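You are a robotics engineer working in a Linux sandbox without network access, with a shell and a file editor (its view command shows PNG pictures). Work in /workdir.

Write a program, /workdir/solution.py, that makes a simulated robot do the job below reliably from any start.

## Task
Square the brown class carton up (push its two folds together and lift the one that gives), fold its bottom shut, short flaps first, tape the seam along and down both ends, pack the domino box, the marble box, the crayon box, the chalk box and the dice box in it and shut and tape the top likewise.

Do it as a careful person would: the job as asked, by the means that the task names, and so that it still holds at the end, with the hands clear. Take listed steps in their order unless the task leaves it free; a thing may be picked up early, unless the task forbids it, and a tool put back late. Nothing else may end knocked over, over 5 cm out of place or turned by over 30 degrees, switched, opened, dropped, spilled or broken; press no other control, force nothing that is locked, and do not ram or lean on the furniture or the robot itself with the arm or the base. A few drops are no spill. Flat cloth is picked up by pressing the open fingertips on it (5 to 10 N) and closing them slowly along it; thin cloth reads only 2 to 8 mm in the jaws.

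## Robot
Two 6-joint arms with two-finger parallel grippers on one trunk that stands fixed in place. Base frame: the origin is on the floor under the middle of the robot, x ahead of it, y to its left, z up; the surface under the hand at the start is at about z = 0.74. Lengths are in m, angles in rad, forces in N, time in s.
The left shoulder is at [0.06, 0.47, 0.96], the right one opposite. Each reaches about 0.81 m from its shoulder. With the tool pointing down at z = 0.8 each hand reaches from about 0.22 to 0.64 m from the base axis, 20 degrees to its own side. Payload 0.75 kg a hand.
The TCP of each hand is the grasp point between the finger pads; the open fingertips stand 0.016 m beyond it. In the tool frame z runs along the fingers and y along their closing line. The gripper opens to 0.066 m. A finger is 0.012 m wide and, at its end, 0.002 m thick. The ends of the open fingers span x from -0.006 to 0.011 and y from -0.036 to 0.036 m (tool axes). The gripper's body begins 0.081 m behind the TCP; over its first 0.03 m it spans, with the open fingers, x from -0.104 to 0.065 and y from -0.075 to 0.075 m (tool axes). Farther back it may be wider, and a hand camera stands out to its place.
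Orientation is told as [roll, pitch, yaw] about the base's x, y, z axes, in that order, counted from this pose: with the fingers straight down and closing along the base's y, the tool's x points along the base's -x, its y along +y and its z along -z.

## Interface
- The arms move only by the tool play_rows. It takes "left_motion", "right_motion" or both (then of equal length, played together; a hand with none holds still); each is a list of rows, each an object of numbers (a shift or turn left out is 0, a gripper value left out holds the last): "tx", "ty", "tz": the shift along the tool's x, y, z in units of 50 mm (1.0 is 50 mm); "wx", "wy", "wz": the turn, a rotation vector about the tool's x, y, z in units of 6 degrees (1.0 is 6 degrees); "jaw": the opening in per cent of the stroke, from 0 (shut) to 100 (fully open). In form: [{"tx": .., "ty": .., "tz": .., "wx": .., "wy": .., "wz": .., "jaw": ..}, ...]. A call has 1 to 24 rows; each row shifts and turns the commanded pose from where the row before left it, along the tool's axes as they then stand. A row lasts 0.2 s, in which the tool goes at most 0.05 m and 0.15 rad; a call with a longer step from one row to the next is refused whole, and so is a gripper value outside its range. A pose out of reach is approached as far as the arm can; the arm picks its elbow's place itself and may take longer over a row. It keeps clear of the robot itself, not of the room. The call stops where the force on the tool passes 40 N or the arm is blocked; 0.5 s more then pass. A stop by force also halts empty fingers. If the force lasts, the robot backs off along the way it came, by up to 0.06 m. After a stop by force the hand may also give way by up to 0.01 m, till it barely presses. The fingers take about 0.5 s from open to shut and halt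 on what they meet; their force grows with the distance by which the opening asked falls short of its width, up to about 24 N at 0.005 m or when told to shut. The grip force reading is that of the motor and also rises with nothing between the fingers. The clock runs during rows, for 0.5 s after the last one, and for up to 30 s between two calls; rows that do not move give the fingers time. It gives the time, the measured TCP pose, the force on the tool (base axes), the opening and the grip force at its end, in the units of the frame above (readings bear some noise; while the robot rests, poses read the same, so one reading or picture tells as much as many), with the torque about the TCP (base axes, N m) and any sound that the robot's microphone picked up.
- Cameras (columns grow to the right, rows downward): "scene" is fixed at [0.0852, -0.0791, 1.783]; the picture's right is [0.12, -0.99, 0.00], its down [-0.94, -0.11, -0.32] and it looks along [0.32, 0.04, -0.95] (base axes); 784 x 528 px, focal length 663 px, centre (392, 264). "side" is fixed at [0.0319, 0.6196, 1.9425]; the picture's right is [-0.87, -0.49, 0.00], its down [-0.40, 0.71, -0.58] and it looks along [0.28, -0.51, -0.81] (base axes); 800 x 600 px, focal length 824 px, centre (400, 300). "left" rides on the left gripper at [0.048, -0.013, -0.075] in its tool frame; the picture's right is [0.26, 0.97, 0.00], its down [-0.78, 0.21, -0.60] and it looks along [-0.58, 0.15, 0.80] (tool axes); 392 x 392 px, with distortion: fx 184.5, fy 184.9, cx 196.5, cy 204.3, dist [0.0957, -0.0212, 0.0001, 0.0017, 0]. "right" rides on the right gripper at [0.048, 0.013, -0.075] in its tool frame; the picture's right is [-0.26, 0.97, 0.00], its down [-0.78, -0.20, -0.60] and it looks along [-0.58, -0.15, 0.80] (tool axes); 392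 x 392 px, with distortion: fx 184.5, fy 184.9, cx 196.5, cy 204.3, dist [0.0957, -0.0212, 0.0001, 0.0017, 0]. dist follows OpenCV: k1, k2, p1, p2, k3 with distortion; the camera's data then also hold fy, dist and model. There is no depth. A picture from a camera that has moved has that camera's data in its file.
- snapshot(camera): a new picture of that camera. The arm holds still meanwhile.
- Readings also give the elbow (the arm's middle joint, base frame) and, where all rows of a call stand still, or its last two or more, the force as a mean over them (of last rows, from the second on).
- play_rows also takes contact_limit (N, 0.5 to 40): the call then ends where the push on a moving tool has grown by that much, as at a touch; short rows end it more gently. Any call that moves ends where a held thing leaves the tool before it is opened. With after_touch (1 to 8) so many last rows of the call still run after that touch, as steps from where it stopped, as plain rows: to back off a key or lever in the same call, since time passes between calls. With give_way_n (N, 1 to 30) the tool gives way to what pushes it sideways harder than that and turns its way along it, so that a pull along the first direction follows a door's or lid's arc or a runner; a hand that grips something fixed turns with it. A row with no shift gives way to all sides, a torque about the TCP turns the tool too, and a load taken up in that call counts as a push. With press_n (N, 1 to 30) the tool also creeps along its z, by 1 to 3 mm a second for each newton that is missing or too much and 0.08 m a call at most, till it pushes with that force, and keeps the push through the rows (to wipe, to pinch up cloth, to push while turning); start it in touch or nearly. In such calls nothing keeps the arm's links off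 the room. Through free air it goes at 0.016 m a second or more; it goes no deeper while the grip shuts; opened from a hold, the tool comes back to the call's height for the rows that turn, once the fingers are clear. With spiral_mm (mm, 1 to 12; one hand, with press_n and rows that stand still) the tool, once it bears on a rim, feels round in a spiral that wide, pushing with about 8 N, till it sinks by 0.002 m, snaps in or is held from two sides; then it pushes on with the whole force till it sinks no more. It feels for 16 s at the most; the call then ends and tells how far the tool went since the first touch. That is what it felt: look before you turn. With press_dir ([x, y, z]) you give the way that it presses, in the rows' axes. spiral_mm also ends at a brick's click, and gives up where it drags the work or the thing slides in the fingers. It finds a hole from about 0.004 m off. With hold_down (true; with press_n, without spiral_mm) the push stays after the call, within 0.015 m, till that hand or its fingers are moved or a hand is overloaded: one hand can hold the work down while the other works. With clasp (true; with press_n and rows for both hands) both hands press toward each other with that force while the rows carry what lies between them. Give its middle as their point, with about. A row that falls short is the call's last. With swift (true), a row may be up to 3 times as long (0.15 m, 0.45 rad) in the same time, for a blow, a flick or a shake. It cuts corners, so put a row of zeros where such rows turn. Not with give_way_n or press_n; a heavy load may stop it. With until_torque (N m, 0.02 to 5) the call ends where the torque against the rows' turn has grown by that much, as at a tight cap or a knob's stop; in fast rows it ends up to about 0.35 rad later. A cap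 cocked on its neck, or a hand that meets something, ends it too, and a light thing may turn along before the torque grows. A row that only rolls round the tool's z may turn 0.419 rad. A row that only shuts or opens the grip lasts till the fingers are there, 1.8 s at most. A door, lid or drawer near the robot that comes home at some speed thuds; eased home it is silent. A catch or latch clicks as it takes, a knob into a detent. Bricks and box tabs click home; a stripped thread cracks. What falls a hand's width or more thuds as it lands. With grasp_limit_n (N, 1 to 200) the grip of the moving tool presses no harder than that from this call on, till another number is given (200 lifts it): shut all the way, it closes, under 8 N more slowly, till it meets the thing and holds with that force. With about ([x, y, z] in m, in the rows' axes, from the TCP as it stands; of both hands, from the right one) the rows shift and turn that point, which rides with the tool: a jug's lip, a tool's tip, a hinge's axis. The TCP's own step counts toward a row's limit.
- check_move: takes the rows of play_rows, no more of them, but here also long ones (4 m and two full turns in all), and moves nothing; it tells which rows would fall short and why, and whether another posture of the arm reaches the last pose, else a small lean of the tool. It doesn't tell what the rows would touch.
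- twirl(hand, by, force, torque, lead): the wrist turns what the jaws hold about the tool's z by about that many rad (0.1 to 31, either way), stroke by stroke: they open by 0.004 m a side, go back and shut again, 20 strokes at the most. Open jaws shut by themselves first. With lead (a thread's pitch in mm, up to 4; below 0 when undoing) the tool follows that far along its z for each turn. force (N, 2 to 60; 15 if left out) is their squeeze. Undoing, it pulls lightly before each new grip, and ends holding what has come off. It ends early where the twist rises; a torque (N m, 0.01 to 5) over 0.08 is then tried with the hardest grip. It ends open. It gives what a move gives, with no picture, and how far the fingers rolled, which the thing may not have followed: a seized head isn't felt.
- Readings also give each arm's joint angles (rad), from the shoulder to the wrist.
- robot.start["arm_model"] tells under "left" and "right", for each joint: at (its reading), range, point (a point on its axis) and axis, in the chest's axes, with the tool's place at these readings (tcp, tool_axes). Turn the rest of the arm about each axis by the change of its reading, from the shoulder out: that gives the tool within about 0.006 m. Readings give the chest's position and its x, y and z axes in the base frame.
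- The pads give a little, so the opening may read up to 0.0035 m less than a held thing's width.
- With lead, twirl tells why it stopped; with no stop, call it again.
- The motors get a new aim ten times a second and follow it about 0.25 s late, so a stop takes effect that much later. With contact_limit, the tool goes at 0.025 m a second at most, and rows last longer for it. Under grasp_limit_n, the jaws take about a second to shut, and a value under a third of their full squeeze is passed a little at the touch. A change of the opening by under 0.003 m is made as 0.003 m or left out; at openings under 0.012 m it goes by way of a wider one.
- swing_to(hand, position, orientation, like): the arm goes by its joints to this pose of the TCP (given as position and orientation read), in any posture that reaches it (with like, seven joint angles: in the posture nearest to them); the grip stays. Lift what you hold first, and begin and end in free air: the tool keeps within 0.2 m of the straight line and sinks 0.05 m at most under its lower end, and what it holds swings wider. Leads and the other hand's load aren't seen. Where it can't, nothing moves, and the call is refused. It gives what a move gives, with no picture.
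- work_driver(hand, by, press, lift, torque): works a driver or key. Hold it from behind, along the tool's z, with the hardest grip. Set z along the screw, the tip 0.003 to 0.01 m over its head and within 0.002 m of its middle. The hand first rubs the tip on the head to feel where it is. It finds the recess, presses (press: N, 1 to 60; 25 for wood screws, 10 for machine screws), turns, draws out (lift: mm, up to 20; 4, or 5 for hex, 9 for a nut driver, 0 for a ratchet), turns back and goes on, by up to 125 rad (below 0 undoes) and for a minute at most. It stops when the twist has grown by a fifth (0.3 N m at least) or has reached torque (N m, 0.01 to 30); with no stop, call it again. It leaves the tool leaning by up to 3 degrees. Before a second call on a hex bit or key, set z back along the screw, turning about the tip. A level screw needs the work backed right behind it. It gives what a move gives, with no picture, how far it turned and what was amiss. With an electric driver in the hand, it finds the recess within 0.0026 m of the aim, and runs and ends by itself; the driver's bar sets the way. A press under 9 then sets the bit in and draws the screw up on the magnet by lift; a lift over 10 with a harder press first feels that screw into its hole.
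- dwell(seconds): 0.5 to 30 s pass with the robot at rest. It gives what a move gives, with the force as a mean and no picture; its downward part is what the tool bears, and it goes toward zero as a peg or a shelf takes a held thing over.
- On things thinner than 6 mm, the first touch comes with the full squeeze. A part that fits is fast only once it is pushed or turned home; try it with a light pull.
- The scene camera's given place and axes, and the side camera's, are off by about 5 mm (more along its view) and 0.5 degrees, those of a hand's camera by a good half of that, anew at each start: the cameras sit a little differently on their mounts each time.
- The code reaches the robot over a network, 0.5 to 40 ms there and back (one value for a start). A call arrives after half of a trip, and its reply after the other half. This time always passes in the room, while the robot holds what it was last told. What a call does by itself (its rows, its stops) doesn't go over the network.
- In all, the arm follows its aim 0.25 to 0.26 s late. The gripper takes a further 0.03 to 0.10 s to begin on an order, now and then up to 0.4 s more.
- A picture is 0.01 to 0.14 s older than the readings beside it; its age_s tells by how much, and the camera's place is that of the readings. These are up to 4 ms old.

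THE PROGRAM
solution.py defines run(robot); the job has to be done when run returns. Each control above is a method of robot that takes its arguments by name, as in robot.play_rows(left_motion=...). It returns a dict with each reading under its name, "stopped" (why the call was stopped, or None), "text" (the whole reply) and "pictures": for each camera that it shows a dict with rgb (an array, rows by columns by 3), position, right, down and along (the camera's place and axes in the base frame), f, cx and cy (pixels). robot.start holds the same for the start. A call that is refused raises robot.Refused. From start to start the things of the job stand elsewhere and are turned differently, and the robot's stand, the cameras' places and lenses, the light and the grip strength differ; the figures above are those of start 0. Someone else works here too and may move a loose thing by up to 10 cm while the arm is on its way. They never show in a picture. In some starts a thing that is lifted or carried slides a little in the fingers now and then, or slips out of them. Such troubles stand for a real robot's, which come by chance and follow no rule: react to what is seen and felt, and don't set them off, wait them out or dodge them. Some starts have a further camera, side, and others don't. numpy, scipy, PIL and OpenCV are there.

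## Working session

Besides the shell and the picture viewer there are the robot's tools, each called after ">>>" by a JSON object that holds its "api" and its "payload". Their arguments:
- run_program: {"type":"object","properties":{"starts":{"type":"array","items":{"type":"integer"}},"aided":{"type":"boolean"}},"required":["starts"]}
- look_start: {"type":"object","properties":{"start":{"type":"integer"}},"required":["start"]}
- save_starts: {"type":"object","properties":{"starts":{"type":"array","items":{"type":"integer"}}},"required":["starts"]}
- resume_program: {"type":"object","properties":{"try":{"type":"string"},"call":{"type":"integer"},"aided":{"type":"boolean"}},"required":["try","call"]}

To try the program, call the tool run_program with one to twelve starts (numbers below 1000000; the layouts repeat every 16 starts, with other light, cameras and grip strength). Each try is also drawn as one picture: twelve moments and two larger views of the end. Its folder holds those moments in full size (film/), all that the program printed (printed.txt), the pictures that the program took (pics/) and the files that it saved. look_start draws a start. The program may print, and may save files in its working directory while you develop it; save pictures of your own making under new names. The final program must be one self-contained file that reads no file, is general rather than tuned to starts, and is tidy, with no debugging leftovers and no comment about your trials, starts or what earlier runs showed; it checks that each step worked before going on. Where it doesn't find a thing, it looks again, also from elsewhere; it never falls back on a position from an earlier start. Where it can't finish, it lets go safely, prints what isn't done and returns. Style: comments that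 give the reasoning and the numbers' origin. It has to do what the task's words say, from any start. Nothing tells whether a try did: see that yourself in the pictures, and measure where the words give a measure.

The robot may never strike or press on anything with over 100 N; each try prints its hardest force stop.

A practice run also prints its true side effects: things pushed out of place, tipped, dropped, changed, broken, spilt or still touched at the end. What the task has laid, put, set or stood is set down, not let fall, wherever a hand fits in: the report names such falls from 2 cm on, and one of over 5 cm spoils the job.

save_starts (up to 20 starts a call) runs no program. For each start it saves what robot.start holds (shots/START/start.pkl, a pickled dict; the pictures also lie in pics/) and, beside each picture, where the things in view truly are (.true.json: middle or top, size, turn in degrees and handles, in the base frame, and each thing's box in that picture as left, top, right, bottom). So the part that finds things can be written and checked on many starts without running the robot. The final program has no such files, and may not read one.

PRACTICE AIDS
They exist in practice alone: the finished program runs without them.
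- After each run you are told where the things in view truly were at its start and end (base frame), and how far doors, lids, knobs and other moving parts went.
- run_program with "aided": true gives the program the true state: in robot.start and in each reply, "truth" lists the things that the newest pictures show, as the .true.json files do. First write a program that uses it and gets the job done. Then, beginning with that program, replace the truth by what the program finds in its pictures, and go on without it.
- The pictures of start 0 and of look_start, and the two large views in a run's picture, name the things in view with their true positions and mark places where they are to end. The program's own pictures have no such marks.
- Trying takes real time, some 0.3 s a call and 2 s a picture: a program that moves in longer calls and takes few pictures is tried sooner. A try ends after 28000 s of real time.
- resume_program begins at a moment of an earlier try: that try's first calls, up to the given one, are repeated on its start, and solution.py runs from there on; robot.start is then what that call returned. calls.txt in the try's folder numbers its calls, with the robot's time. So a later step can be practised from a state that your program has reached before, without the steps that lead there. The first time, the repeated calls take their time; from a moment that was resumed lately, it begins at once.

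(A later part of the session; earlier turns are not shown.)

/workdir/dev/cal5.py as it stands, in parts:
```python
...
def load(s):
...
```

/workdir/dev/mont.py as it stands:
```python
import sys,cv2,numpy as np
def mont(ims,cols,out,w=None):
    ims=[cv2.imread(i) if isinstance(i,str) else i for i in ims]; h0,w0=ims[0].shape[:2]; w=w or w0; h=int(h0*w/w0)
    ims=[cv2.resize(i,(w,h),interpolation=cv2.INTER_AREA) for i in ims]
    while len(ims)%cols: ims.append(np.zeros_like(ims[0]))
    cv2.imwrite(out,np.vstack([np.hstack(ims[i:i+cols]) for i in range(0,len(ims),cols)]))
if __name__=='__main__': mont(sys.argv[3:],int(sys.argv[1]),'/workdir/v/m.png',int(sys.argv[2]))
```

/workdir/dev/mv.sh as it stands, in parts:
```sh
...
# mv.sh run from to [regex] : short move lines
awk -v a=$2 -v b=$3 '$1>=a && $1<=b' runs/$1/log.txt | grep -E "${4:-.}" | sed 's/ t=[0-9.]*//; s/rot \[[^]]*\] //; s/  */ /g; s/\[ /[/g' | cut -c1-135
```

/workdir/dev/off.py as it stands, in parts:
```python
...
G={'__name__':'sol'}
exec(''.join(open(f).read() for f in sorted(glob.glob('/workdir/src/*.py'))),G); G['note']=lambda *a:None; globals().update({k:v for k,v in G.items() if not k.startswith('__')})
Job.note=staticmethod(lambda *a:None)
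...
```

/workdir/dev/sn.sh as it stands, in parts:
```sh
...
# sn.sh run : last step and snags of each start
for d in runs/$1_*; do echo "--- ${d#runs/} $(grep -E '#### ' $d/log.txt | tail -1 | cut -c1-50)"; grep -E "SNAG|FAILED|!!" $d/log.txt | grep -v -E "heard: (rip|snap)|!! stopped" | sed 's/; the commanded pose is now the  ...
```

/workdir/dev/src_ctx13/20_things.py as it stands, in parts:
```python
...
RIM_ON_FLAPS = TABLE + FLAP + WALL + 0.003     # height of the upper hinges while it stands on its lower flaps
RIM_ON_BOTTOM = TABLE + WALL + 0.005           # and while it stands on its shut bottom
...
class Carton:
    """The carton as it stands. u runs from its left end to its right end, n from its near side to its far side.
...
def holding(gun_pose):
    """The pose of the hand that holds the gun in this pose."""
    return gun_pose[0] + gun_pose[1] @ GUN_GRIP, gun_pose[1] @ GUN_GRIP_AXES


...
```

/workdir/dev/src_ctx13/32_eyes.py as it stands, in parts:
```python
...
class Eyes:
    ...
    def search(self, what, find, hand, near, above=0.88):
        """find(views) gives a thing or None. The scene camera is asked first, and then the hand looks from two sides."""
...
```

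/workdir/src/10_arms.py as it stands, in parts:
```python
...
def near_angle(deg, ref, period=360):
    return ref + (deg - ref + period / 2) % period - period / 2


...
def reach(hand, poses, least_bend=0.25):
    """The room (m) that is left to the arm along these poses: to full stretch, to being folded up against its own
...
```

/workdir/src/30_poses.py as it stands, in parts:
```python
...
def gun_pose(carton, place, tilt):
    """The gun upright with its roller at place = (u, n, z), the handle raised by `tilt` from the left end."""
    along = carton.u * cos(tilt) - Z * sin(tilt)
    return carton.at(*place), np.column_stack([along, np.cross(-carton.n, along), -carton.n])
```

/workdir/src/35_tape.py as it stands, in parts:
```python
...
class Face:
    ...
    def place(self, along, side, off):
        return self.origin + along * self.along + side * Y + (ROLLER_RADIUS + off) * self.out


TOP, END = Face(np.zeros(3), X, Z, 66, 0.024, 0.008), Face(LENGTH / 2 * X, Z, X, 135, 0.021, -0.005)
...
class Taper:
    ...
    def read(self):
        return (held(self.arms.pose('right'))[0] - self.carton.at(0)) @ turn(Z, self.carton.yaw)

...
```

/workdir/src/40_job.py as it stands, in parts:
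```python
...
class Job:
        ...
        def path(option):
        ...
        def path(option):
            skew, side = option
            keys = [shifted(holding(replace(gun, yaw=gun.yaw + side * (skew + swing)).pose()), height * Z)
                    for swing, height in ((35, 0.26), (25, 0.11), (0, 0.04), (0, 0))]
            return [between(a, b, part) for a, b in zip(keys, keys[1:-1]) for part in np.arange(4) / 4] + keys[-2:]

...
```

```bash
cd /workdir; f() { sed 's/ t=[0-9.]*//; s/rot \[[^]]*\] //; s/  */ /g; s/\[ /[/g; s/; the commanded pose is now the measured one//; s/(the readings are from after the stop)//' | cut -c1-${1:-150}; }; awk '$1>=496 && $1<=503' runs/105_start4/log.txt | f ; echo; for r in 105_start9 105_start12 105_start0; do sed -n '/step 7 /,/step 8 /p' runs/$r/log.txt | grep -E " ~ " | tail -24 | head -12 | awk 'NR>=3 && NR<=10' | f 110; echo; done; ls runs/105_start4/shots | grep jpg | tail -12 | tr '\n' ' '
```

```text
496 ~ l at [0.378 0.046 1.02 ] miss [-1 -5 -1] bias [-11 -2 18] F [1 6 0] w 0.0659 q [0.7 0.3 1.6 1. 0.9 -1.5]
496 ~ r at [0.407 -0.222 1.019] miss [-4 21 -1] bias [-12 -2 8] F [5 -7 -2] w 0.0659 q [0.3 0. 2. 1.1 1.1 -1.8]
496 carry 0.014 -0.000 5.916 -7.643 [-0.001 -0.005 -0.001] [-0.004 0.021 -0.001]
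497 ~ l at [0.374 0.01 0.977] miss [4 -10 -5] bias [-12 -2 18] F [-4 11 0] w 0.0659 q [0.7 0.4 1.6 1.1 0.8 -1.6]
497 ~ r at [0.397 -0.258 0.982] miss [2 15 -11] bias [-14 -2 8] F [2 -8 1] w 0.0659 q [0.1 0. 2.1 1.1 1.1 -2. ]
497 carry 0.014 0.000 11.320 -7.936 [0.004 -0.01 -0.005] [0.002 0.015 -0.011]
498 ~ l at [0.377 -0.03 0.895] miss [1 -11 0] bias [-10 -2 15] F [-4 11 0] w 0.0659 q [0.8 0.6 1.5 1.3 0.7 -1.8]
498 ~ r at [0.396 -0.298 0.898] miss [0 14 -3] bias [-12 -2 1] F [2 -8 0] w 0.0659 q [0. 0.2 2.2 1.2 1. -2.3]
498 carry 0.014 0.000 10.901 -7.924 [0.001 -0.011 -0. ] [0. 0.014 -0.003]
499 ~ l at [0.379 -0.034 0.849] miss [-1 -8 -5] bias [-10 -2 15] F [-2 10 0] w 0.0659 q [0.8 0.7 1.5 1.4 0.7 -1.9]
499 ~ r at [0.398 -0.301 0.846] miss [-2 18 -2] bias [-12 -2 -1] F [3 -10 0] w 0.0659 q [0. 0.4 2.2 1.3 1. -2.5]
499 carry 0.014 0.000 10.283 -9.932 [-0.001 -0.008 -0.005] [-0.002 0.018 -0.002]
500 ~ l at [0.378 -0.034 0.832] miss [0 -7 -7] bias [-11 -2 12] F [-6 17 8] w 0.0659 q [0.8 0.8 1.5 1.4 0.7 -2. ]
500 ~ r at [0.399 -0.301 0.83 ] miss [-4 18 -5] bias [-12 -2 -2] F [0 -12 10] w 0.0659 q [0. 0.4 2.2 1.4 1. -2.6]
500 carry 0.014 0.001 17.683 -11.883 [-0. -0.007 -0.007] [-0.004 0.018 -0.005]
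501 !! stopped in row 2 (left hand): the force on the tool passed its limit at 40 N 
501 ~ l at [0.379 -0.034 0.821] miss [-1 -7 -8] bias [0 0 0] F [1 -1 -1] w 0.0659 q [0.8 0.8 1.5 1.5 0.7 -2. ]
501 ~ r at [0.4 -0.302 0.816] miss [-4 19 -3] bias [0 0 0] F [1 0 -2] w 0.0659 q [0. 0.5 2.2 1.4 1. -2.6]
501 SNAG turn the carton over stopped in row 2 (left hand): the force on the tool passed its limit at 40 N  move:1878 < carry:1894 < turn_over:1946
502 == snag C(0.389,-0.170 y-52.5 c89 L-1 R-1 N1 F-1) l miss [0 0 0] F [1 -1 -1] w 0.0659 r miss [0 0 0] F [1 0 -2] w 0.0659
503 ~ r at [0.4 -0.302 0.816] miss [0 0 0] bias [0 0 0] F [1 0 -1] w 0.0659 q [0. 0.5 2.2 1.4 1. -2.6]

514 ~ l at [0.39 0.05 1.009] miss [-2 -9 8] bias [-11 0 8] F [0 6 -2] w 0.0661 q [0.6 0.4 1.5 1.2 1.1 -1.4]
514 ~ r at [0.419 -0.217 1.017] miss [-6 17 -1] bias [-6 -1 4] F [4 -6 -1] w 0.0661 q [0.2 0.2 1.8 1. 1.3 -1.4
515 ~ l at [0.38 0.048 1.022] miss [-3 -8 -3] bias [-13 -1 13] F [1 5 -1] w 0.0661 q [0.7 0.3 1.6 1. 0.9 -1.5]
515 ~ r at [0.406 -0.219 1.019] miss [-3 19 -1] bias [-9 -1 4] F [5 -7 -1] w 0.0661 q [0.3 0. 2. 1.1 1.1 -1.8]
516 ~ l at [0.374 0.01 0.979] miss [4 -12 -8] bias [-15 -1 11] F [-4 9 -1] w 0.0661 q [0.7 0.4 1.6 1.1 0.8 -1.
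516 ~ r at [0.396 -0.257 0.981] miss [3 14 -10] bias [-10 -1 4] F [2 -6 0] w 0.0661 q [0.2 0. 2.1 1.1 1.1 -2. 
517 ~ l at [0.379 -0.031 0.897] miss [0 -13 -2] bias [-13 -1 6] F [-4 8 0] w 0.0661 q [0.8 0.6 1.5 1.2 0.7 -1.
517 ~ r at [0.396 -0.298 0.9 ] miss [-1 12 -5] bias [-8 -1 -2] F [1 -7 0] w 0.0661 q [0. 0.2 2.2 1.2 1. -2.3]

570 ~ l at [0.39 0.048 1.013] miss [-3 -6 4] bias [-11 -8 21] F [1 7 -1] w 0.0661 q [0.6 0.4 1.5 1.2 1.1 -1.4]
570 ~ r at [0.418 -0.222 1.015] miss [-6 21 0] bias [-10 -2 7] F [3 -7 -1] w 0.0661 q [0.2 0.2 1.8 1. 1.3 -1.5
571 ~ l at [0.379 0.046 1.018] miss [-2 -5 1] bias [-13 -8 23] F [2 6 -1] w 0.0661 q [0.7 0.3 1.6 1. 0.9 -1.5]
571 ~ r at [0.406 -0.223 1.019] miss [-3 21 0] bias [-12 -2 7] F [4 -7 -1] w 0.0661 q [0.2 0. 2. 1.1 1.1 -1.8]
572 ~ l at [0.376 0.009 0.976] miss [2 -9 -4] bias [-14 -8 24] F [-2 10 0] w 0.0661 q [0.7 0.4 1.6 1.1 0.8 -1.
572 ~ r at [0.401 -0.261 0.981] miss [1 17 -9] bias [-13 -2 7] F [1 -8 0] w 0.0661 q [0.1 0. 2.1 1.1 1.1 -2. ]
573 ~ l at [0.378 -0.031 0.896] miss [1 -12 -1] bias [-14 -8 21] F [-3 10 2] w 0.0661 q [0.8 0.6 1.5 1.3 0.7 -
573 ~ r at [0.399 -0.3 0.9 ] miss [2 14 -5] bias [-12 -2 2] F [1 -7 1] w 0.0661 q [0. 0.2 2.2 1.2 1.1 -2.3]

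514 ~ l at [0.388 0.05 1.012] miss [-1 -8 5] bias [-10 -3 7] F [0 5 -2] w 0.0659 q [0.6 0.4 1.5 1.2 1.1 -1.4]
514 ~ r at [0.418 -0.219 1.016] miss [-5 19 0] bias [-8 -1 9] F [4 -6 -2] w 0.0659 q [0.2 0.2 1.8 1. 1.3 -1.4]
515 ~ l at [0.38 0.049 1.02 ] miss [-3 -8 -1] bias [-12 -3 10] F [2 5 0] w 0.0659 q [0.7 0.3 1.6 1. 0.9 -1.5]
515 ~ r at [0.408 -0.221 1.02 ] miss [-5 19 -1] bias [-10 -1 8] F [4 -7 0] w 0.0659 q [0.3 0. 2. 1.1 1.1 -1.8]
516 ~ l at [0.375 0.012 0.979] miss [2 -11 -7] bias [-14 -3 9] F [-3 10 0] w 0.0659 q [0.7 0.4 1.6 1.1 0.8 -1.
516 ~ r at [0.399 -0.259 0.981] miss [3 16 -9] bias [-12 -2 8] F [2 -7 0] w 0.0659 q [0.1 0. 2.1 1.1 1.1 -2. ]
517 ~ l at [0.376 -0.029 0.897] miss [1 -12 -2] bias [-13 -3 5] F [-3 10 0] w 0.0659 q [0.8 0.6 1.5 1.3 0.7 -1
517 ~ r at [0.4 -0.3 0.9] miss [0 15 -5] bias [-10 -1 2] F [2 -10 1] w 0.0659 q [0. 0.2 2.2 1.2 1.1 -2.3]

0389_right.jpg 0393_right.jpg 0454_scene.jpg 0456_right.jpg 0475_scene.jpg 0502_scene.jpg 0513_scene.jpg 0521_scene.jpg 0532_scene.jpg 0540_scene.jpg 0551_scene.jpg 0562_scene.jpg 
```

```bash
cd /workdir; python3 - <<'E'
import glob,re
for d in sorted(glob.glob('runs/105_*'))+sorted(glob.glob('runs/100_*')):
    t=open(d+'/log.txt').read()
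    if 'step 7 ' not in t: continue
    t=t.split('step 7 ')[1].split('step 8 ')[0]
    if ' over ' not in t.split('\n',1)[1]: continue
    t=t.split('\n',1)[1].split(' over ')[1].split('SNAG')[0]
    L=[l for l in t.split('\n') if ' ~ ' in l]
    out=[]
    for i in range(0,len(L)-1):
        if ' ~ l' in L[i] and ' ~ r' in L[i+1] and i>20:
            g=lambda l,k:[float(x) for x in re.search(k+r' \[(.*?)\]',l)[1].split()]
            if g(L[i],'at')[2]<0.86 and len(out)<4: out.append('z%.0f/%.0f F%.0f/%.0f'%(g(L[i],'at')[2]*1000,g(L[i+1],'at')[2]*1000,g(L[i],'F')[2],g(L[i+1],'F')[2]))
    print(d[5:],*out,sep='  ')
E
```

```text
105_start0  z850/846 F2/1  z834/829 F8/12  z821/815 F12/7  z805/811 F1/1
105_start10  z847/846 F1/0  z839/829 F14/8  z816/813 F4/6  z809/810 F1/2
105_start12  z851/847 F0/0  z832/828 F6/4  z816/815 F7/6  z803/809 F-1/2
105_start13  z851/846 F2/0  z829/827 F6/6  z819/815 F8/4  z807/811 F0/2
105_start4  z849/846 F0/0  z832/830 F8/10  z821/816 F-1/-2
105_start5  z849/846 F2/1  z834/829 F8/6  z814/813 F6/7  z804/809 F0/2
105_start9  z847/847 F1/1  z830/829 F3/8  z824/814 F9/7  z810/808 F0/2
100_start1  z852/847 F2/0  z835/830 F8/10  z816/811 F10/5  z803/810 F1/0
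100_start2  z852/845 F1/0  z832/827 F9/8  z813/812 F3/4  z803/810 F-2/1
100_start6  z849/846 F1/-1  z833/828 F7/9  z819/814 F7/6  z806/810 F1/0
100_start7  z848/845 F1/2  z833/830 F9/9  z819/813 F6/5  z806/810 F-1/1
100_start8  z845/846 F1/0  z831/828 F6/6  z826/817 F15/9  z813/810 F3/2
```

```bash
cd /workdir; f() { sed 's/ t=[0-9.]*//; s/rot \[[^]]*\] //; s/  */ /g; s/\[ /[/g; s/; the commanded pose is now the measured one//; s/(the readings are from after the stop)//; s/hand out of reach, approached as far as the arm can//' | cut -c1-${1:-230}; }; for s in 4 9 12; do grep -B2 -A2 -m2 -E "left hand out of reach" runs/105_start$s/log.txt | f ; echo; done; grep -h "out of reach" runs/105_*/log.txt | sed 's/.*!! //; s/approached as far as the arm can//; s/row [0-9]*//g; s/short by.*//' | sort | uniq -c
```

```text
201 ~ r at [0.35 -0.162 0.924] miss [0 -4 -2] bias [-1 0 -5] F [-1 2 4] w 0.0659 q [0.6 0.2 1.8 0.5 1. -0.3]
202 ~ r at [0.35 -0.164 0.921] miss [0 -3 0] bias [0 -3 -7] F [-1 1 3] w 0.0659 q [0.6 0.2 1.8 0.5 1. -0.3]
203 !! left : row 18 (row 18: the arm can't take that pose from this posture; short by 0.005 m and 0.0 rad)
203 ~ l at [0.363 0.095 1.035] miss [-39 -43 -4] bias [0 0 0] F [1 0 1] w 0.0659 q [0.9 -0.1 2.1 0.4 0. -0.2]
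203 SNAG shut the bottom and tape one half of it the left arm fell short of its pose travel:354 < arrive:1334 < crease_far_flap:1689 < fold_far_flap:1707 < shut:1759 < tape_half:1827

816 ~ l at [0.331 -0.067 0.897] miss [-2 -2 -2] bias [0 0 0] F [0 0 0] w 0.0464 q [1.3 0.7 1.6 1.3 -0.8 -1.6]
817 ~ l at [0.277 -0.034 0.913] miss [-4 0 5] bias [0 0 0] F [1 -2 -2] w 0.0464 q [1.5 0.5 1.8 1.3 -0.9 -1.5]
818 !! left : row 10 (row 10: the arm can't take that pose from this posture; short by 0.004 m and 0.052 rad)
818 ~ l at [0.341 -0.091 0.929] miss [52 84 35] bias [0 0 0] F [-1 1 2] w 0.0000 q [1.1 0.5 1.6 1.3 -0. -2.1]
818 SNAG shut the top and tape one half of it the left arm fell short of its pose travel:354 < arrive:1334 < fold_far_flap:1713 < shut:1759 < tape_half:1827
--
825 ~ l at [0.344 -0.091 0.931] miss [-2 -1 -1] bias [0 0 0] F [-2 1 1] w 0.0121 q [1.1 0.5 1.6 1.3 -0. -2.1]
826 ~ l at [0.338 -0.064 0.961] miss [-6 -4 16] bias [0 0 0] F [1 -2 -2] w 0.0121 q [1.1 0.4 1.7 2.2 -0.1 -3. ]
827 !! left : row 1 (row 1: joint 6 at its end (1 is at the shoulder); short by 0.024 m and 0.017 rad)
827 ~ l at [0.338 -0.064 0.961] miss [0 0 89] bias [0 0 0] F [0 -1 -1] w 0.0121 q [1.1 0.4 1.7 2.2 -0.1 -3. ]
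829 ~ l at [0.222 0.552 1.119] miss [-2 -2 1] bias [0 0 0] F [2 1 1] w 0.0661 q [-0.5 -0.6 1.9 0. 1.8 -0.5]

902 ~ r at [0.358 -0.169 0.839] miss [3 -4 2] bias [3 -5 -8] F [-1 5 3] w 0.0653 q [0.6 0.4 1.9 0.6 0.8 -0.5]
903 ~ r at [0.358 -0.169 0.838] miss [3 -3 2] bias [5 -8 -6] F [0 5 3] w 0.0655 q [0.6 0.4 1.9 0.6 0.8 -0.5]
904 !! left : row 18 (row 18: the arm can't take that pose from this posture; short by 0.02 m and 0.035 rad)
904 ~ l at [0.41 0.149 0.97 ] miss [-83 -106 -20] bias [0 0 0] F [0 0 1] w 0.0661 q [0.7 0. 2.1 0.1 0. 0.1]
904 SNAG shut the top and tape one half of it the left arm fell short of its pose travel:354 < arrive:1334 < crease_far_flap:1689 < fold_far_flap:1707 < shut:1759 < tape_half:1827

      1 left hand out of reach, :  (: joint 5 at its end (1 is at the shoulder); 
      1 left hand out of reach, :  (: joint 6 at its end (1 is at the shoulder); 
      3 left hand out of reach, :  (: the arm can't take that pose from this posture; 
      5 right hand out of reach, :  (: the arm would meet the robot's body; 
```

```bash
cd /workdir; f() { sed 's/ t=[0-9.]*//; s/rot \[[^]]*\] //; s/  */ /g; s/\[ /[/g; s/; the commanded pose is now the measured one//; s/(the readings are from after the stop)//; s/hand out of reach, approached as far as the arm can//' | cut -c1-${1:-150}; }; grep -E "####|SNAG|bite|taped \[[^]]{10,22}\]| seam " runs/105_start10/log.txt | f 135 | head -44; grep -E "####|SNAG|bite|taped \[[^]]{10,22}\]| seam " runs/105_start13/log.txt | f 135 | grep -B6 -A4 "reach down"
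```

```text
0 #### step 0 look round
32 #### step 1 square the carton up
116 #### step 2 stand the carton up
133 #### step 3 pull the carton square
189 #### step 4 shut the bottom and tape one half of it
301 seam 0.011 -0.001
310 bite 0.021 -0.007 [0.124 0.008 -0.022] 1 [9.265 4.352 -2.7 ] 0.223
323 SNAG shut the bottom and tape one half of it stopped in row 2 (right hand): the arm was blocked move:1177 < press_on:1211 < press_t
410 seam 0.011 -0.001
418 bite 0.021 -0.003 [0.133 0.015 -0.004] 0 [6.907 4.108 -4.2 ] 0.219
436 bite 0.025 -0.004 [0.128 0.009 -0.008] 1 [8.281 3.387 -3.7 ] 0.223
465 taped [0.741 0.746 0.741] [0.393 0.401 0.395]
467 #### step 5 turn the carton round
505 #### step 6 tape the other half of the bottom
557 seam 0.011 -0.002
565 bite 0.021 -0.003 [0.132 0.014 -0.006] 0 [6.993 3.515 -3.2 ] 0.219
584 bite 0.025 -0.003 [0.123 0.011 -0.007] 1 [8.672 3.758 -3.6 ] 0.223
612 taped [0.392 0.747 0.745] [0.386 0.394 0.401]
613 SNAG tape the other half of the bottom the tape does not reach down the end tape_half:1847
663 seam 0.011 -0.001
671 bite 0.021 -0.003 [0.136 0.014 -0.002] 0 [6.685 3.716 -3.8 ] 0.219
692 bite 0.025 -0.002 [0.131 0.012 -0.005] 1 [8.374 2.639 -4.6 ] 0.223
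720 taped [0.392 0.741 0.736] [0.386 0.392 0.403]
721 SNAG tape the other half of the bottom the tape does not reach down the end tape_half:1847
772 seam 0.011 -0.000
779 bite 0.021 -0.002 [0.141 0.015 -0. ] 0 [8.593 3.318 -4.1 ] 0.219
800 bite 0.025 -0.003 [0.132 0.01 0.001] 1 [8.294 2.917 -3.6 ] 0.223
830 taped [0.396 0.744 0.736] [0.389 0.394 0.394]
831 SNAG tape the other half of the bottom the tape does not reach down the end tape_half:1847
900 seam 0.011 -0.003
916 bite 0.021 -0.001 [0.132 0.011 0.002] 0 [7.761 2.996 -3.2 ] 0.219
939 bite 0.025 -0.003 [0.126 0.01 0.004] 1 [8.104 3.36 -3.2 ] 0.223
973 taped [0.745 0.754 0.742] [0.39 0.404 0.404]
975 #### step 7 turn the carton over
1026 #### step 8 pack the domino box
1077 SNAG pack the domino box the domino box is not where it was take:2003 < pack:2061
1116 SNAG pack the domino box the domino box is not where it was take:2003 < pack:2061
1155 SNAG pack the domino box the domino box is not where it was take:2003 < pack:2061
1194 SNAG pack the domino box the domino box is not where it was take:2003 < pack:2061
1273 #### step 15 tape the other half of the top
1324 seam 0.011 -0.001
1333 bite 0.021 -0.003 [0.124 0.015 -0.006] 0 [6.309 3.163 -4.4 ] 0.228
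1352 bite 0.025 -0.003 [0.124 0.01 -0.007] 0 [8.152 3.098 -5.1 ] 0.224
1372 bite 0.025 -0.003 [0.124 0. -0.005] 1 [8.249 2.465 -4.1 ] 0.224
1399 taped [0.404 0.741 0.748] [0.392 0.408 0.411]
1400 SNAG tape the other half of the top the tape does not reach down the end tape_half:1847
1447 seam 0.011 -0.004
1455 bite 0.021 -0.003 [0.13 0.015 -0.005] 0 [6.995 1.989 -4.7 ] 0.220
1474 bite 0.025 -0.003 [0.127 0.01 -0.006] 0 [6.904 2.48 -4. ] 0.226
1494 bite 0.025 -0.004 [0.124 -0.001 -0.003] 0 [6.179 2.875 -5.6 ] 0.230
```

```bash
cd /workdir; f() { sed 's/ t=[0-9.]*//; s/rot \[[^]]*\] //; s/  */ /g; s/\[ /[/g; s/; the commanded pose is now the measured one//; s/(the readings are from after the stop)//; s/hand out of reach, approached as far as the arm can//' | cut -c1-${1:-150}; }; awk '$1>=556 && $1<=597' runs/105_start10/log.txt | grep -v '!!' | grep -E -v "^(56[6-9]|57[0-4]|58[7-9]|59[0-3]) +~" | f 112; python3 dev/mont.py 3 392 runs/105_start10/shots/0465_right.jpg runs/105_start10/shots/0612_right.jpg runs/105_start10/shots/0830_right.jpg; grep -h "bite" runs/105_*/log.txt runs/100_*/log.txt | awk '{print $3}' | sort | uniq -c
```

```text
556 ~ r at [0.43 -0.22 1.121] miss [-1 0 -5] bias [0 0 0] F [2 0 -1] w 0.0219 q [0.8 -0.2 1.8 -0.6 0.8 0.2]
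556 top 0.132 [0.132 0.001 0.001] [] True [1.9 -0.5 -0.7]
557 ~ r at [0.427 -0.22 1.158] miss [2 -1 2] bias [0 0 0] F [-2 -2 -6] w 0.0218 q [0.8 -0.2 1.7 -0.5 0.9 0.1]
557 seam 0.011 -0.002
558 ~ r at [0.522 -0.329 1.175] miss [1 2 0] bias [0 0 0] F [-3 0 -6] w 0.0218 q [0.1 0. 1.3 0.4 1.1 -0.5]
559 ~ r at [0.586 -0.406 1.045] miss [2 0 0] bias [0 0 0] F [-5 1 -5] w 0.0218 q [-0.2 0.5 1.3 1. 1.4 -0.7]
560 ~ r at [0.587 -0.406 1.041] miss [2 1 0] bias [0 0 0] F [-4 0 -3] w 0.0218 q [-0.2 0.5 1.3 1. 1.4 -0.7]
561 ~ r at [0.586 -0.394 1.028] miss [-3 1 12] bias [0 0 0] F [5 -2 -5] w 0.0218 q [-0.2 0.5 1.3 1. 1.4 -0.7]
562 ~ r at [0.585 -0.394 1.032] miss [-3 1 14] bias [0 0 0] F [3 -1 -4] w 0.0218 q [-0.2 0.5 1.3 1. 1.4 -0.7]
563 ~ r at [0.576 -0.384 1.039] miss [-4 2 11] bias [0 0 0] F [6 -1 -5] w 0.0218 q [-0.2 0.4 1.3 1. 1.4 -0.7]
564 ~ r at [0.571 -0.385 1.039] miss [-7 13 10] bias [0 0 0] F [6 -3 -5] w 0.0219 q [-0.2 0.4 1.4 1. 1.3 -0.7]
565 ~ r at [0.568 -0.384 1.039] miss [-7 16 10] bias [0 0 0] F [7 -4 -3] w 0.0219 q [-0.2 0.4 1.4 1. 1.3 -0.7]
565 bite 0.021 -0.003 [0.132 0.014 -0.006] 0 [6.993 3.515 -3.2 ] 0.219
566 end -0.011 [0.131 0.014 -0.011] 0 [6.894 2.714 -3.9 ] 0.219
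567 end -0.015 [0.131 0.014 -0.015] 0 [6.376 1.853 -2.8 ] 0.219
568 end -0.020 [0.131 0.015 -0.02 ] 0 [4.356 1.989 -3.3 ] 0.219
569 end -0.025 [0.13 0.014 -0.025] 0 [5.455 2.291 -3.7 ] 0.219
570 end -0.031 [0.129 0.014 -0.031] 0 [5.077 1.451 -3.8 ] 0.219
571 end -0.034 [0.13 0.015 -0.034] 0 [4.758 1.19 -2.2 ] 0.219
572 end -0.039 [0.129 0.016 -0.039] 0 [4.979 0.65 -3. ] 0.219
575 ~ r at [0.528 -0.326 1.162] miss [-5 -1 13] bias [0 0 0] F [1 0 -6] w 0.0219 q [0.1 0.1 1.3 0.4 1.1 -0.5]
576 ~ r at [0.583 -0.409 1.044] miss [2 0 0] bias [0 0 0] F [-4 2 -5] w 0.0219 q [-0.2 0.5 1.3 1. 1.4 -0.7]
577 ~ r at [0.585 -0.409 1.042] miss [2 2 -1] bias [0 0 0] F [-4 1 -5] w 0.0219 q [-0.2 0.5 1.3 1. 1.4 -0.7]
578 ~ r at [0.582 -0.398 1.029] miss [-3 2 10] bias [0 0 0] F [4 0 -5] w 0.0219 q [-0.2 0.5 1.3 1. 1.4 -0.7]
579 ~ r at [0.582 -0.398 1.03 ] miss [-3 2 15] bias [0 0 0] F [3 -1 -6] w 0.0219 q [-0.2 0.5 1.3 1. 1.4 -0.7]
580 ~ r at [0.574 -0.386 1.038] miss [-4 2 12] bias [0 0 0] F [6 -1 -3] w 0.0219 q [-0.2 0.4 1.4 1. 1.4 -0.7]
581 ~ r at [0.568 -0.384 1.039] miss [-6 10 10] bias [0 0 0] F [6 -2 -4] w 0.0219 q [-0.2 0.4 1.4 1. 1.3 -0.7]
582 ~ r at [0.563 -0.381 1.04 ] miss [-8 17 10] bias [0 0 0] F [7 -3 -3] w 0.0219 q [-0.2 0.4 1.4 1. 1.3 -0.8]
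583 ~ r at [0.56 -0.378 1.041] miss [-7 16 9] bias [0 0 0] F [7 -3 -4] w 0.0224 q [-0.2 0.4 1.5 1. 1.3 -0.8]
584 ~ r at [0.559 -0.378 1.041] miss [-8 19 9] bias [0 0 0] F [8 -5 -4] w 0.0223 q [-0.2 0.3 1.5 1. 1.3 -0.8]
584 bite 0.025 -0.003 [0.123 0.011 -0.007] 1 [8.672 3.758 -3.6 ] 0.223
585 ~ r at [0.559 -0.378 1.037] miss [-9 20 7] bias [0 0 0] F [8 -5 -3] w 0.0224 q [-0.2 0.3 1.5 1.1 1.3 -0.8]
585 end -0.012 [0.124 0.012 -0.012] 1 [8.373 3.358 -2.8 ] 0.224
586 ~ r at [0.558 -0.378 1.033] miss [-8 19 5] bias [0 0 0] F [5 -4 -4] w 0.0224 q [-0.2 0.3 1.5 1.1 1.3 -0.8]
586 end -0.017 [0.124 0.011 -0.017] 1 [6.256 1.693 -3.6 ] 0.224
587 end -0.020 [0.124 0.011 -0.02 ] 2 [6.897 1.214 -3.6 ] 0.224
588 end -0.024 [0.123 0.012 -0.024] 2 [5.837 1.632 -3.3 ] 0.223
589 end -0.030 [0.123 0.012 -0.03 ] 2 [6.538 0.734 -2.3 ] 0.223
590 end -0.033 [0.124 0.011 -0.033] 2 [5.14 0.031 -2.1 ] 0.223
591 end -0.038 [0.124 0.012 -0.038] 2 [5.739 0.332 -2. ] 0.224
592 end -0.044 [0.123 0.012 -0.044] 2 [5.3 -0.089 -1.6 ] 0.224
595 ~ r at [0.561 -0.377 1.071] miss [-3 2 16] bias [0 0 0] F [2 0 -6] w 0.0223 q [-0.1 0.2 1.4 0.8 1.2 -0.8]
596 ~ r at [0.418 -0.186 1.223] miss [3 -5 3] bias [0 0 0] F [-2 -2 -6] w 0.0219 q [0.9 -0.1 1.3 -0.5 1.2 0.1]
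     50 0.021
     23 0.025
      2 0.029
```

View /workdir/v/m.png

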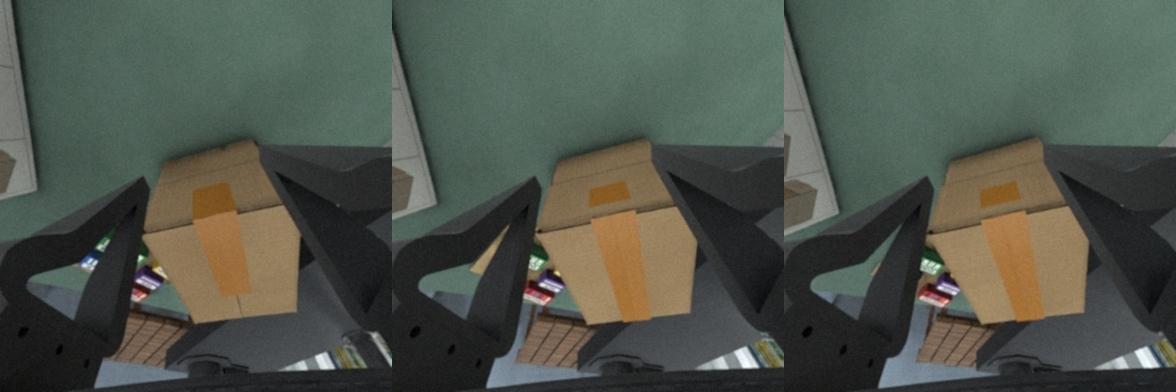

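```bash
cd /workdir; cat > dev/bites.py <<'E'
import glob,re,sys
num=lambda s:[float(x) for x in re.findall(r'-?\d+\.?\d*',s)]
for d in [d for a in sys.argv[1:] for d in sorted(glob.glob(f'runs/{a}_*'))]:
    out=[];cur=None;side=0
    for l in open(d+'/log.txt'):
        w=l.split()
        if len(w)<2: continue
        if w[1]=='seam': side,lev=float(w[2]),float(w[3]); out.append('|')
        if w[1]=='bite': v=num(l); cur=[v[3],v[4],v[5]-lev,v[7],int(v[6]),0,[]]; out.append(cur)
        if w[1]=='end' and cur and w[0].isdigit(): v=num(l); cur[5]=int(v[5]); cur[6].append(v[6])
        if w[1]=='taped' and len(num(l))==7: v=num(l); out.append(''.join('x' if a>v[4]+.1 else '.' for a in v[1:4]))
    print(d[5:].replace('_start','/'),*[o if isinstance(o,str) else 'u%.0f n%.0f z%.0f F%.0f/%.0f r%d%d;'%(o[0]*1e3,o[1]*1e3,o[2]*1e3,o[3],min(o[6] or [0]),o[4],o[5]) for o in out])
E
python3 dev/bites.py 105 100 | sed 's/u1/u/g'
```

```text
105/0 | u27 n12 z-15 F10/9 r12; xxx | u28 n15 z-6 F6/4 r01; u24 n10 z-6 F7/4 r12; xxx
105/10 | u24 n8 z-21 F9/8 r11; | u33 n15 z-3 F7/5 r00; u28 n9 z-7 F8/5 r12; xxx | u32 n14 z-4 F7/4 r00; u23 n11 z-5 F9/5 r12; .xx | u36 n14 z-1 F7/4 r00; u31 n12 z-4 F8/5 r12; .xx | u41 n15 z0 F9/5 r00; u32 n10 z1 F8/4 r12; .xx | u32 n11 z5 F8/4 r00; u26 n10 z7 F8/4 r13; xxx
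105/11 | u33 n11 z-4 F10/6 r13; xxx
105/12 | u28 n11 z-19 F11/10 r23; xxx | u33 n15 z-2 F9/5 r13; xxx | u29 n8 z-19 F11/4 r12; | u32 n14 z-5 F9/4 r13; xxx | u33 n13 z-5 F9/4 r13; xxx
105/13 | u25 n12 z-6 F9/6 r01; u20 n8 z-5 F8/6 r23; xxx | u24 n14 z-5 F7/4 r01; u20 n11 z-5 F7/5 r12; xxx | u24 n13 z-4 F8/3 r11; u20 n9 z-4 F9/3 r11; u20 n-4 z-5 F10/5 r11; | u29 n13 z-4 F9/4 r00; u23 n8 z-3 F8/2 r11; u22 n-1 z-4 F8/3 r11; u25 n24 z-4 F9/3 r11; u23 n12 z-5 F10/4 r13; xxx | u24 n15 z-5 F6/1 r00; u24 n10 z-6 F8/3 r01; u24 n0 z-4 F8/5 r13; .xx | u30 n15 z-1 F7/3 r00; u27 n10 z-2 F7/2 r00; u24 n-1 z1 F6/2 r01; u24 n25 z-2 F7/3 r00; u24 n13 z-2 F9/5 r25; xxx
105/14
105/15 | u24 n14 z-5 F9/4 r01; u23 n9 z-3 F9/5 r12;
105/3
105/4 | u34 n14 z-4 F10/6 r13; xxx | u31 n14 z-7 F7/5 r13; xxx
105/5 | u25 n13 z-9 F1/-1 r12; xxx | u30 n15 z-6 F8/4 r02; xxx
105/9 | u29 n14 z-5 F10/4 r12; xxx | u27 n14 z-6 F7/5 r13; xxx | u25 n12 z-8 F12/5 r13; | u27 n16 z-5 F7/4 r13; xxx | u25 n15 z-5 F9/5 r13; xxx
100/1 | u28 n14 z-6 F9/4 r12; xxx | u32 n15 z-5 F7/4 r02; xxx | u29 n13 z-5 F9/3 r12; xxx | u29 n15 z-3 F8/3 r12; xxx
100/10
100/2 | u27 n12 z-5 F9/6 r12; xxx | u28 n14 z-6 F7/4 r02; xxx | u22 n10 z-4 F10/4 r14; xxx | | | u27 n14 z-4 F9/4 r13; xxx
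100/3
100/4
100/5
100/6 | u29 n13 z-5 F8/4 r12; xxx | u32 n15 z-6 F8/4 r00; u30 n10 z-4 F8/4 r13; xxx | u26 n13 z-5 F8/3 r11; u27 n7 z-5 F9/4 r11; u23 n-1 z-5 F9/3 r13; xxx | u28 n13 z-5 F7/3 r11; u28 n10 z-6 F7/3 r12; xxx
100/7 | u29 n12 z-6 F9/4 r12; xxx | u29 n14 z-6 F8/3 r12; xx. | u27 n13 z-1 F7/4 r13; xxx | u21 n13 z-3 F9/4 r24; xxx | u23 n15 z-3 F9/4 r13; xxx
100/8 | u28 n12 z-9 F11/8 r12; | u29 n13 z-3 F9/5 r13; xxx | u32 n15 z-7 F8/4 r03; xxx
100/9
```

```bash
cd /workdir; f() { sed 's/ t=[0-9.]*//; s/rot \[[^]]*\] //; s/  */ /g; s/\[ /[/g' | cut -c1-${1:-150}; }; grep -E "^[0-9]+ +(bite|end) " runs/105_start13/log.txt | awk '$1>1270' | head -0; grep -E "^[0-9]+ +(bite|end) " runs/105_start13/log.txt | tail -42 | python3 -c "
import sys,re
for l in sys.stdin:
    v=[float(x) for x in re.findall(r'-?\d+\.?\d*',l)]
    if 'bite' in l: print('\n',int(v[0]),'bite u%.0f n%.0f z%.0f F%.1f r%d w%.1f:'%(v[3]*1e3,v[4]*1e3,v[5]*1e3,v[7],v[6],v[10]*100),end=' ')
    else: print('u%.0f z%.0f F%.1f r%d w%.1f;'%(v[2]*1e3,v[4]*1e3,v[6],v[5],v[9]*100),end=' ')
"; echo; for r in 105_start13 105_start10 105_start12 105_start9; do grep -h -o "finger_force[^,]*" runs/$r/calls.txt | head -1; python3 - <<E
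import pickle
f=open('runs/$r/raw.pkl','rb');m=0
try:
    while 1:
        d=pickle.load(f); r=d.get('reply',d); m=max(m,r.get('right_finger_force',0))
except Exception as e: print('$r',m,list(d)[:8])
E
done; grep -E "SNAG" runs/105_start{13,12,9,10}/log.txt | f 170 | grep -v "domino\|reach down"
```

```text
u125 z-45 F4.0 r0 w22.6; 
 1474 bite u127 n10 z-6 F6.9 r0 w22.6: u126 z-7 F6.4 r0 w22.4; u126 z-10 F5.4 r0 w22.4; u126 z-13 F4.4 r0 w22.4; u126 z-17 F4.2 r0 w22.4; u125 z-22 F3.7 r0 w22.4; u125 z-28 F4.1 r0 w22.4; u126 z-34 F4.1 r0 w22.4; u126 z-40 F2.5 r0 w22.6; u127 z-46 F3.7 r0 w22.6; 
 1494 bite u124 n-1 z-3 F6.2 r0 w23.0: u122 z-5 F5.0 r1 w22.9; u123 z-8 F4.5 r1 w22.9; u123 z-10 F3.2 r1 w22.8; u123 z-15 F2.4 r1 w22.8; u123 z-21 F4.1 r1 w22.8; u123 z-27 F3.8 r1 w22.8; u123 z-32 F3.1 r1 w22.8; u123 z-39 F3.9 r1 w22.8; u123 z-45 F3.5 r1 w22.8; 
 1514 bite u124 n25 z-6 F7.2 r0 w22.7: u123 z-7 F5.2 r0 w22.6; u124 z-10 F4.9 r0 w22.6; u124 z-13 F4.3 r0 w22.6; u123 z-15 F2.9 r0 w22.6; u123 z-21 F3.1 r0 w22.6; u124 z-27 F3.9 r0 w22.6; u124 z-33 F2.9 r0 w22.6; u123 z-38 F4.1 r0 w22.6; u124 z-45 F3.2 r0 w22.6; u123 z-51 F3.5 r0 w22.6; 
 1536 bite u124 n13 z-6 F9.3 r2 w22.6: u123 z-10 F8.2 r2 w22.6; u124 z-12 F7.1 r2 w22.6; u123 z-14 F6.1 r2 w22.6; u123 z-18 F5.0 r3 w22.6; u123 z-24 F6.1 r3 w22.6; u124 z-30 F5.9 r3 w22.6; u123 z-35 F6.1 r4 w22.6; u124 z-41 F6.1 r4 w22.6; u124 z-48 F6.0 r5 w22.6; 
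105_start13 23.8 ['call', 'sent', 'offsets', 'reply']
105_start10 27.9 ['call', 'sent', 'offsets', 'reply']
105_start12 24.7 ['call', 'sent', 'offsets', 'reply']
105_start9 31.9 ['call', 'sent', 'offsets', 'reply']
runs/105_start13/log.txt:1031 SNAG shut the top and tape one half of it stopped in row 2 (right hand): the arm was blocked; the commanded pose is now the measured one mov
runs/105_start12/log.txt:136 SNAG square the carton up the fingers have slipped off the fold square:1459
runs/105_start12/log.txt:904 SNAG shut the top and tape one half of it the left arm fell short of its pose travel:354 < arrive:1334 < crease_far_flap:1689 < fold_far_flap
runs/105_start12/log.txt:1032 SNAG shut the top and tape one half of it stopped in row 9 (right hand): the arm was blocked; the commanded pose is now the measured one mov
runs/105_start9/log.txt:818 SNAG shut the top and tape one half of it the left arm fell short of its pose travel:354 < arrive:1334 < fold_far_flap:1713 < shut:1759 < tape
runs/105_start9/log.txt:924 SNAG shut the top and tape one half of it stopped in row 8 (right hand): the arm was blocked; the commanded pose is now the measured one move:
runs/105_start10/log.txt:323 SNAG shut the bottom and tape one half of it stopped in row 2 (right hand): the arm was blocked; the commanded pose is now the measured one m
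```

```bash
cd /workdir; cat dev/off.py | head -20; cat > dev/reach_end.py <<'E'
import glob,re,sys
sys.path.insert(0,'dev')
src=''.join(open(f).read() for f in sorted(glob.glob('/workdir/src/*.py'))); exec(src)
num=lambda s:[float(x) for x in re.findall(r'-?\d+\.?\d*',s)]
for d in [d for a in sys.argv[1:] for d in sorted(glob.glob(f'runs/{a}_*'))]:
    out=[];step=0
    for l in open(d+'/log.txt'):
        w=l.split()
        if len(w)<2: continue
        if w[1]=='####' and w[2]=='step': step=int(w[3])
        if w[1]=='fit' and w[2][0]=='C': v=num(l); c=Carton(np.array([v[1],v[2],0]),near_angle(v[3],-45,180),RIM_ON_FLAPS if step<7 else RIM_ON_BOTTOM)
        if w[1]=='seam': out.append('%d:(%.0f,%.0f,%.0f)r%.0f'%(step,*c.middle[:2]*1000,c.yaw,1000*reach('right',[holding(gun_pose(c,END.place(-0.02,0.011,0.025),135))])))
        if 'SNAG' in l and 'blocked' in l: out.append('BLOCK')
    if out: print(d[5:].replace('_start','/'),*out)
for x,y,yaw in (0.37,-0.165,-47),(0.355,-0.165,-47),(0.36,-0.175,-52),(0.36,-0.155,-52):
  for rim in RIM_ON_FLAPS,RIM_ON_BOTTOM:
    c=Carton(np.array([x,y,0]),yaw,rim); print(x,y,yaw,rim,[round(1000*reach('right',[holding(gun_pose(c,END.place(-0.02,0.011,0.025),t))])) for t in (125,135,143)])
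E
python3 dev/reach_end.py 105 100
```

```text
import numpy as np, glob, json, itertools, time
np.set_printoptions(precision=3, suppress=True, linewidth=200)
G={'__name__':'sol'}
exec(''.join(open(f).read() for f in sorted(glob.glob('/workdir/src/*.py'))),G); G['note']=lambda *a:None; globals().update({k:v for k,v in G.items() if not k.startswith('__')})
Job.note=staticmethod(lambda *a:None)
LAY=json.load(open('/workdir/dev/layouts.json'))
def job(s):
    j=object.__new__(Job); L=LAY[str(s)]; j.things=dict(BOUNDS)
    j.things.update({n:Block(np.array([*L[n][:2],0.749+z[2]]),L[n][2],*z) for n,z in BOXES.items()})
    j.things['board']=Block(np.array([*L['board'][:2],0.749]),L['board'][2],*BOARD)
    j.gun=Gun(np.array([*L['gun'][:2],0.769]),L['gun'][2]); j.things.update(j.gun.blocks()); return j
105/0 4:(393,-152,-41)r1 6:(369,-162,-54)r97
105/10 4:(393,-169,-40)r-7 BLOCK 4:(368,-171,-47)r60 6:(374,-163,-53)r90 6:(375,-165,-55)r97 6:(378,-173,-53)r84 6:(370,-169,-47)r55
105/11 4:(378,-175,-44)r28
105/12 4:(397,-165,-40)r-10 6:(382,-165,-54)r90 13:(416,-189,-42)r-3 BLOCK 13:(380,-177,-47)r64 15:(377,-175,-47)r65
105/13 4:(377,-150,-42)r20 6:(364,-164,-52)r92 13:(399,-176,-44)r30 BLOCK 13:(397,-174,-44)r30 15:(368,-160,-47)r80 15:(367,-159,-47)r81
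105/15 4:(385,-149,-45)r35
105/4 4:(376,-173,-43)r28 6:(366,-164,-54)r99
105/5 4:(391,-161,-35)r-30 6:(361,-165,-51)r87
105/9 4:(382,-158,-43)r25 6:(367,-164,-54)r101 13:(366,-183,-34)r1 BLOCK 13:(374,-173,-52)r101 15:(367,-172,-48)r82
100/1 4:(373,-175,-48)r57 6:(371,-161,-55)r103 13:(386,-171,-43)r32 15:(370,-162,-49)r86
100/2 4:(390,-156,-43)r17 6:(366,-167,-51)r84 13:(384,-167,-41)r26 15:(363,-171,-52)r111 15:(370,-165,-47)r77 15:(369,-163,-48)r81
100/3 BLOCK
100/4 BLOCK BLOCK
100/6 4:(381,-167,-46)r37 6:(365,-165,-52)r88 13:(384,-164,-42)r33 15:(367,-162,-45)r67
100/7 4:(383,-161,-46)r39 6:(362,-164,-52)r92 6:(362,-162,-52)r93 13:(383,-169,-42)r31 15:(365,-160,-47)r83
100/8 4:(389,-169,-41)r4 BLOCK 4:(370,-169,-47)r56 6:(373,-158,-54)r97
100/9 BLOCK
0.37 -0.165 -47 0.9269999999999999 [72, 56, 45]
0.37 -0.165 -47 0.846 [98, 75, 58]
0.355 -0.165 -47 0.9269999999999999 [86, 70, 59]
0.355 -0.165 -47 0.846 [112, 90, 72]
0.36 -0.175 -52 0.9269999999999999 [107, 93, 83]
0.36 -0.175 -52 0.846 [135, 113, 96]
0.36 -0.155 -52 0.9269999999999999 [110, 97, 88]
0.36 -0.155 -52 0.846 [138, 117, 101]
```

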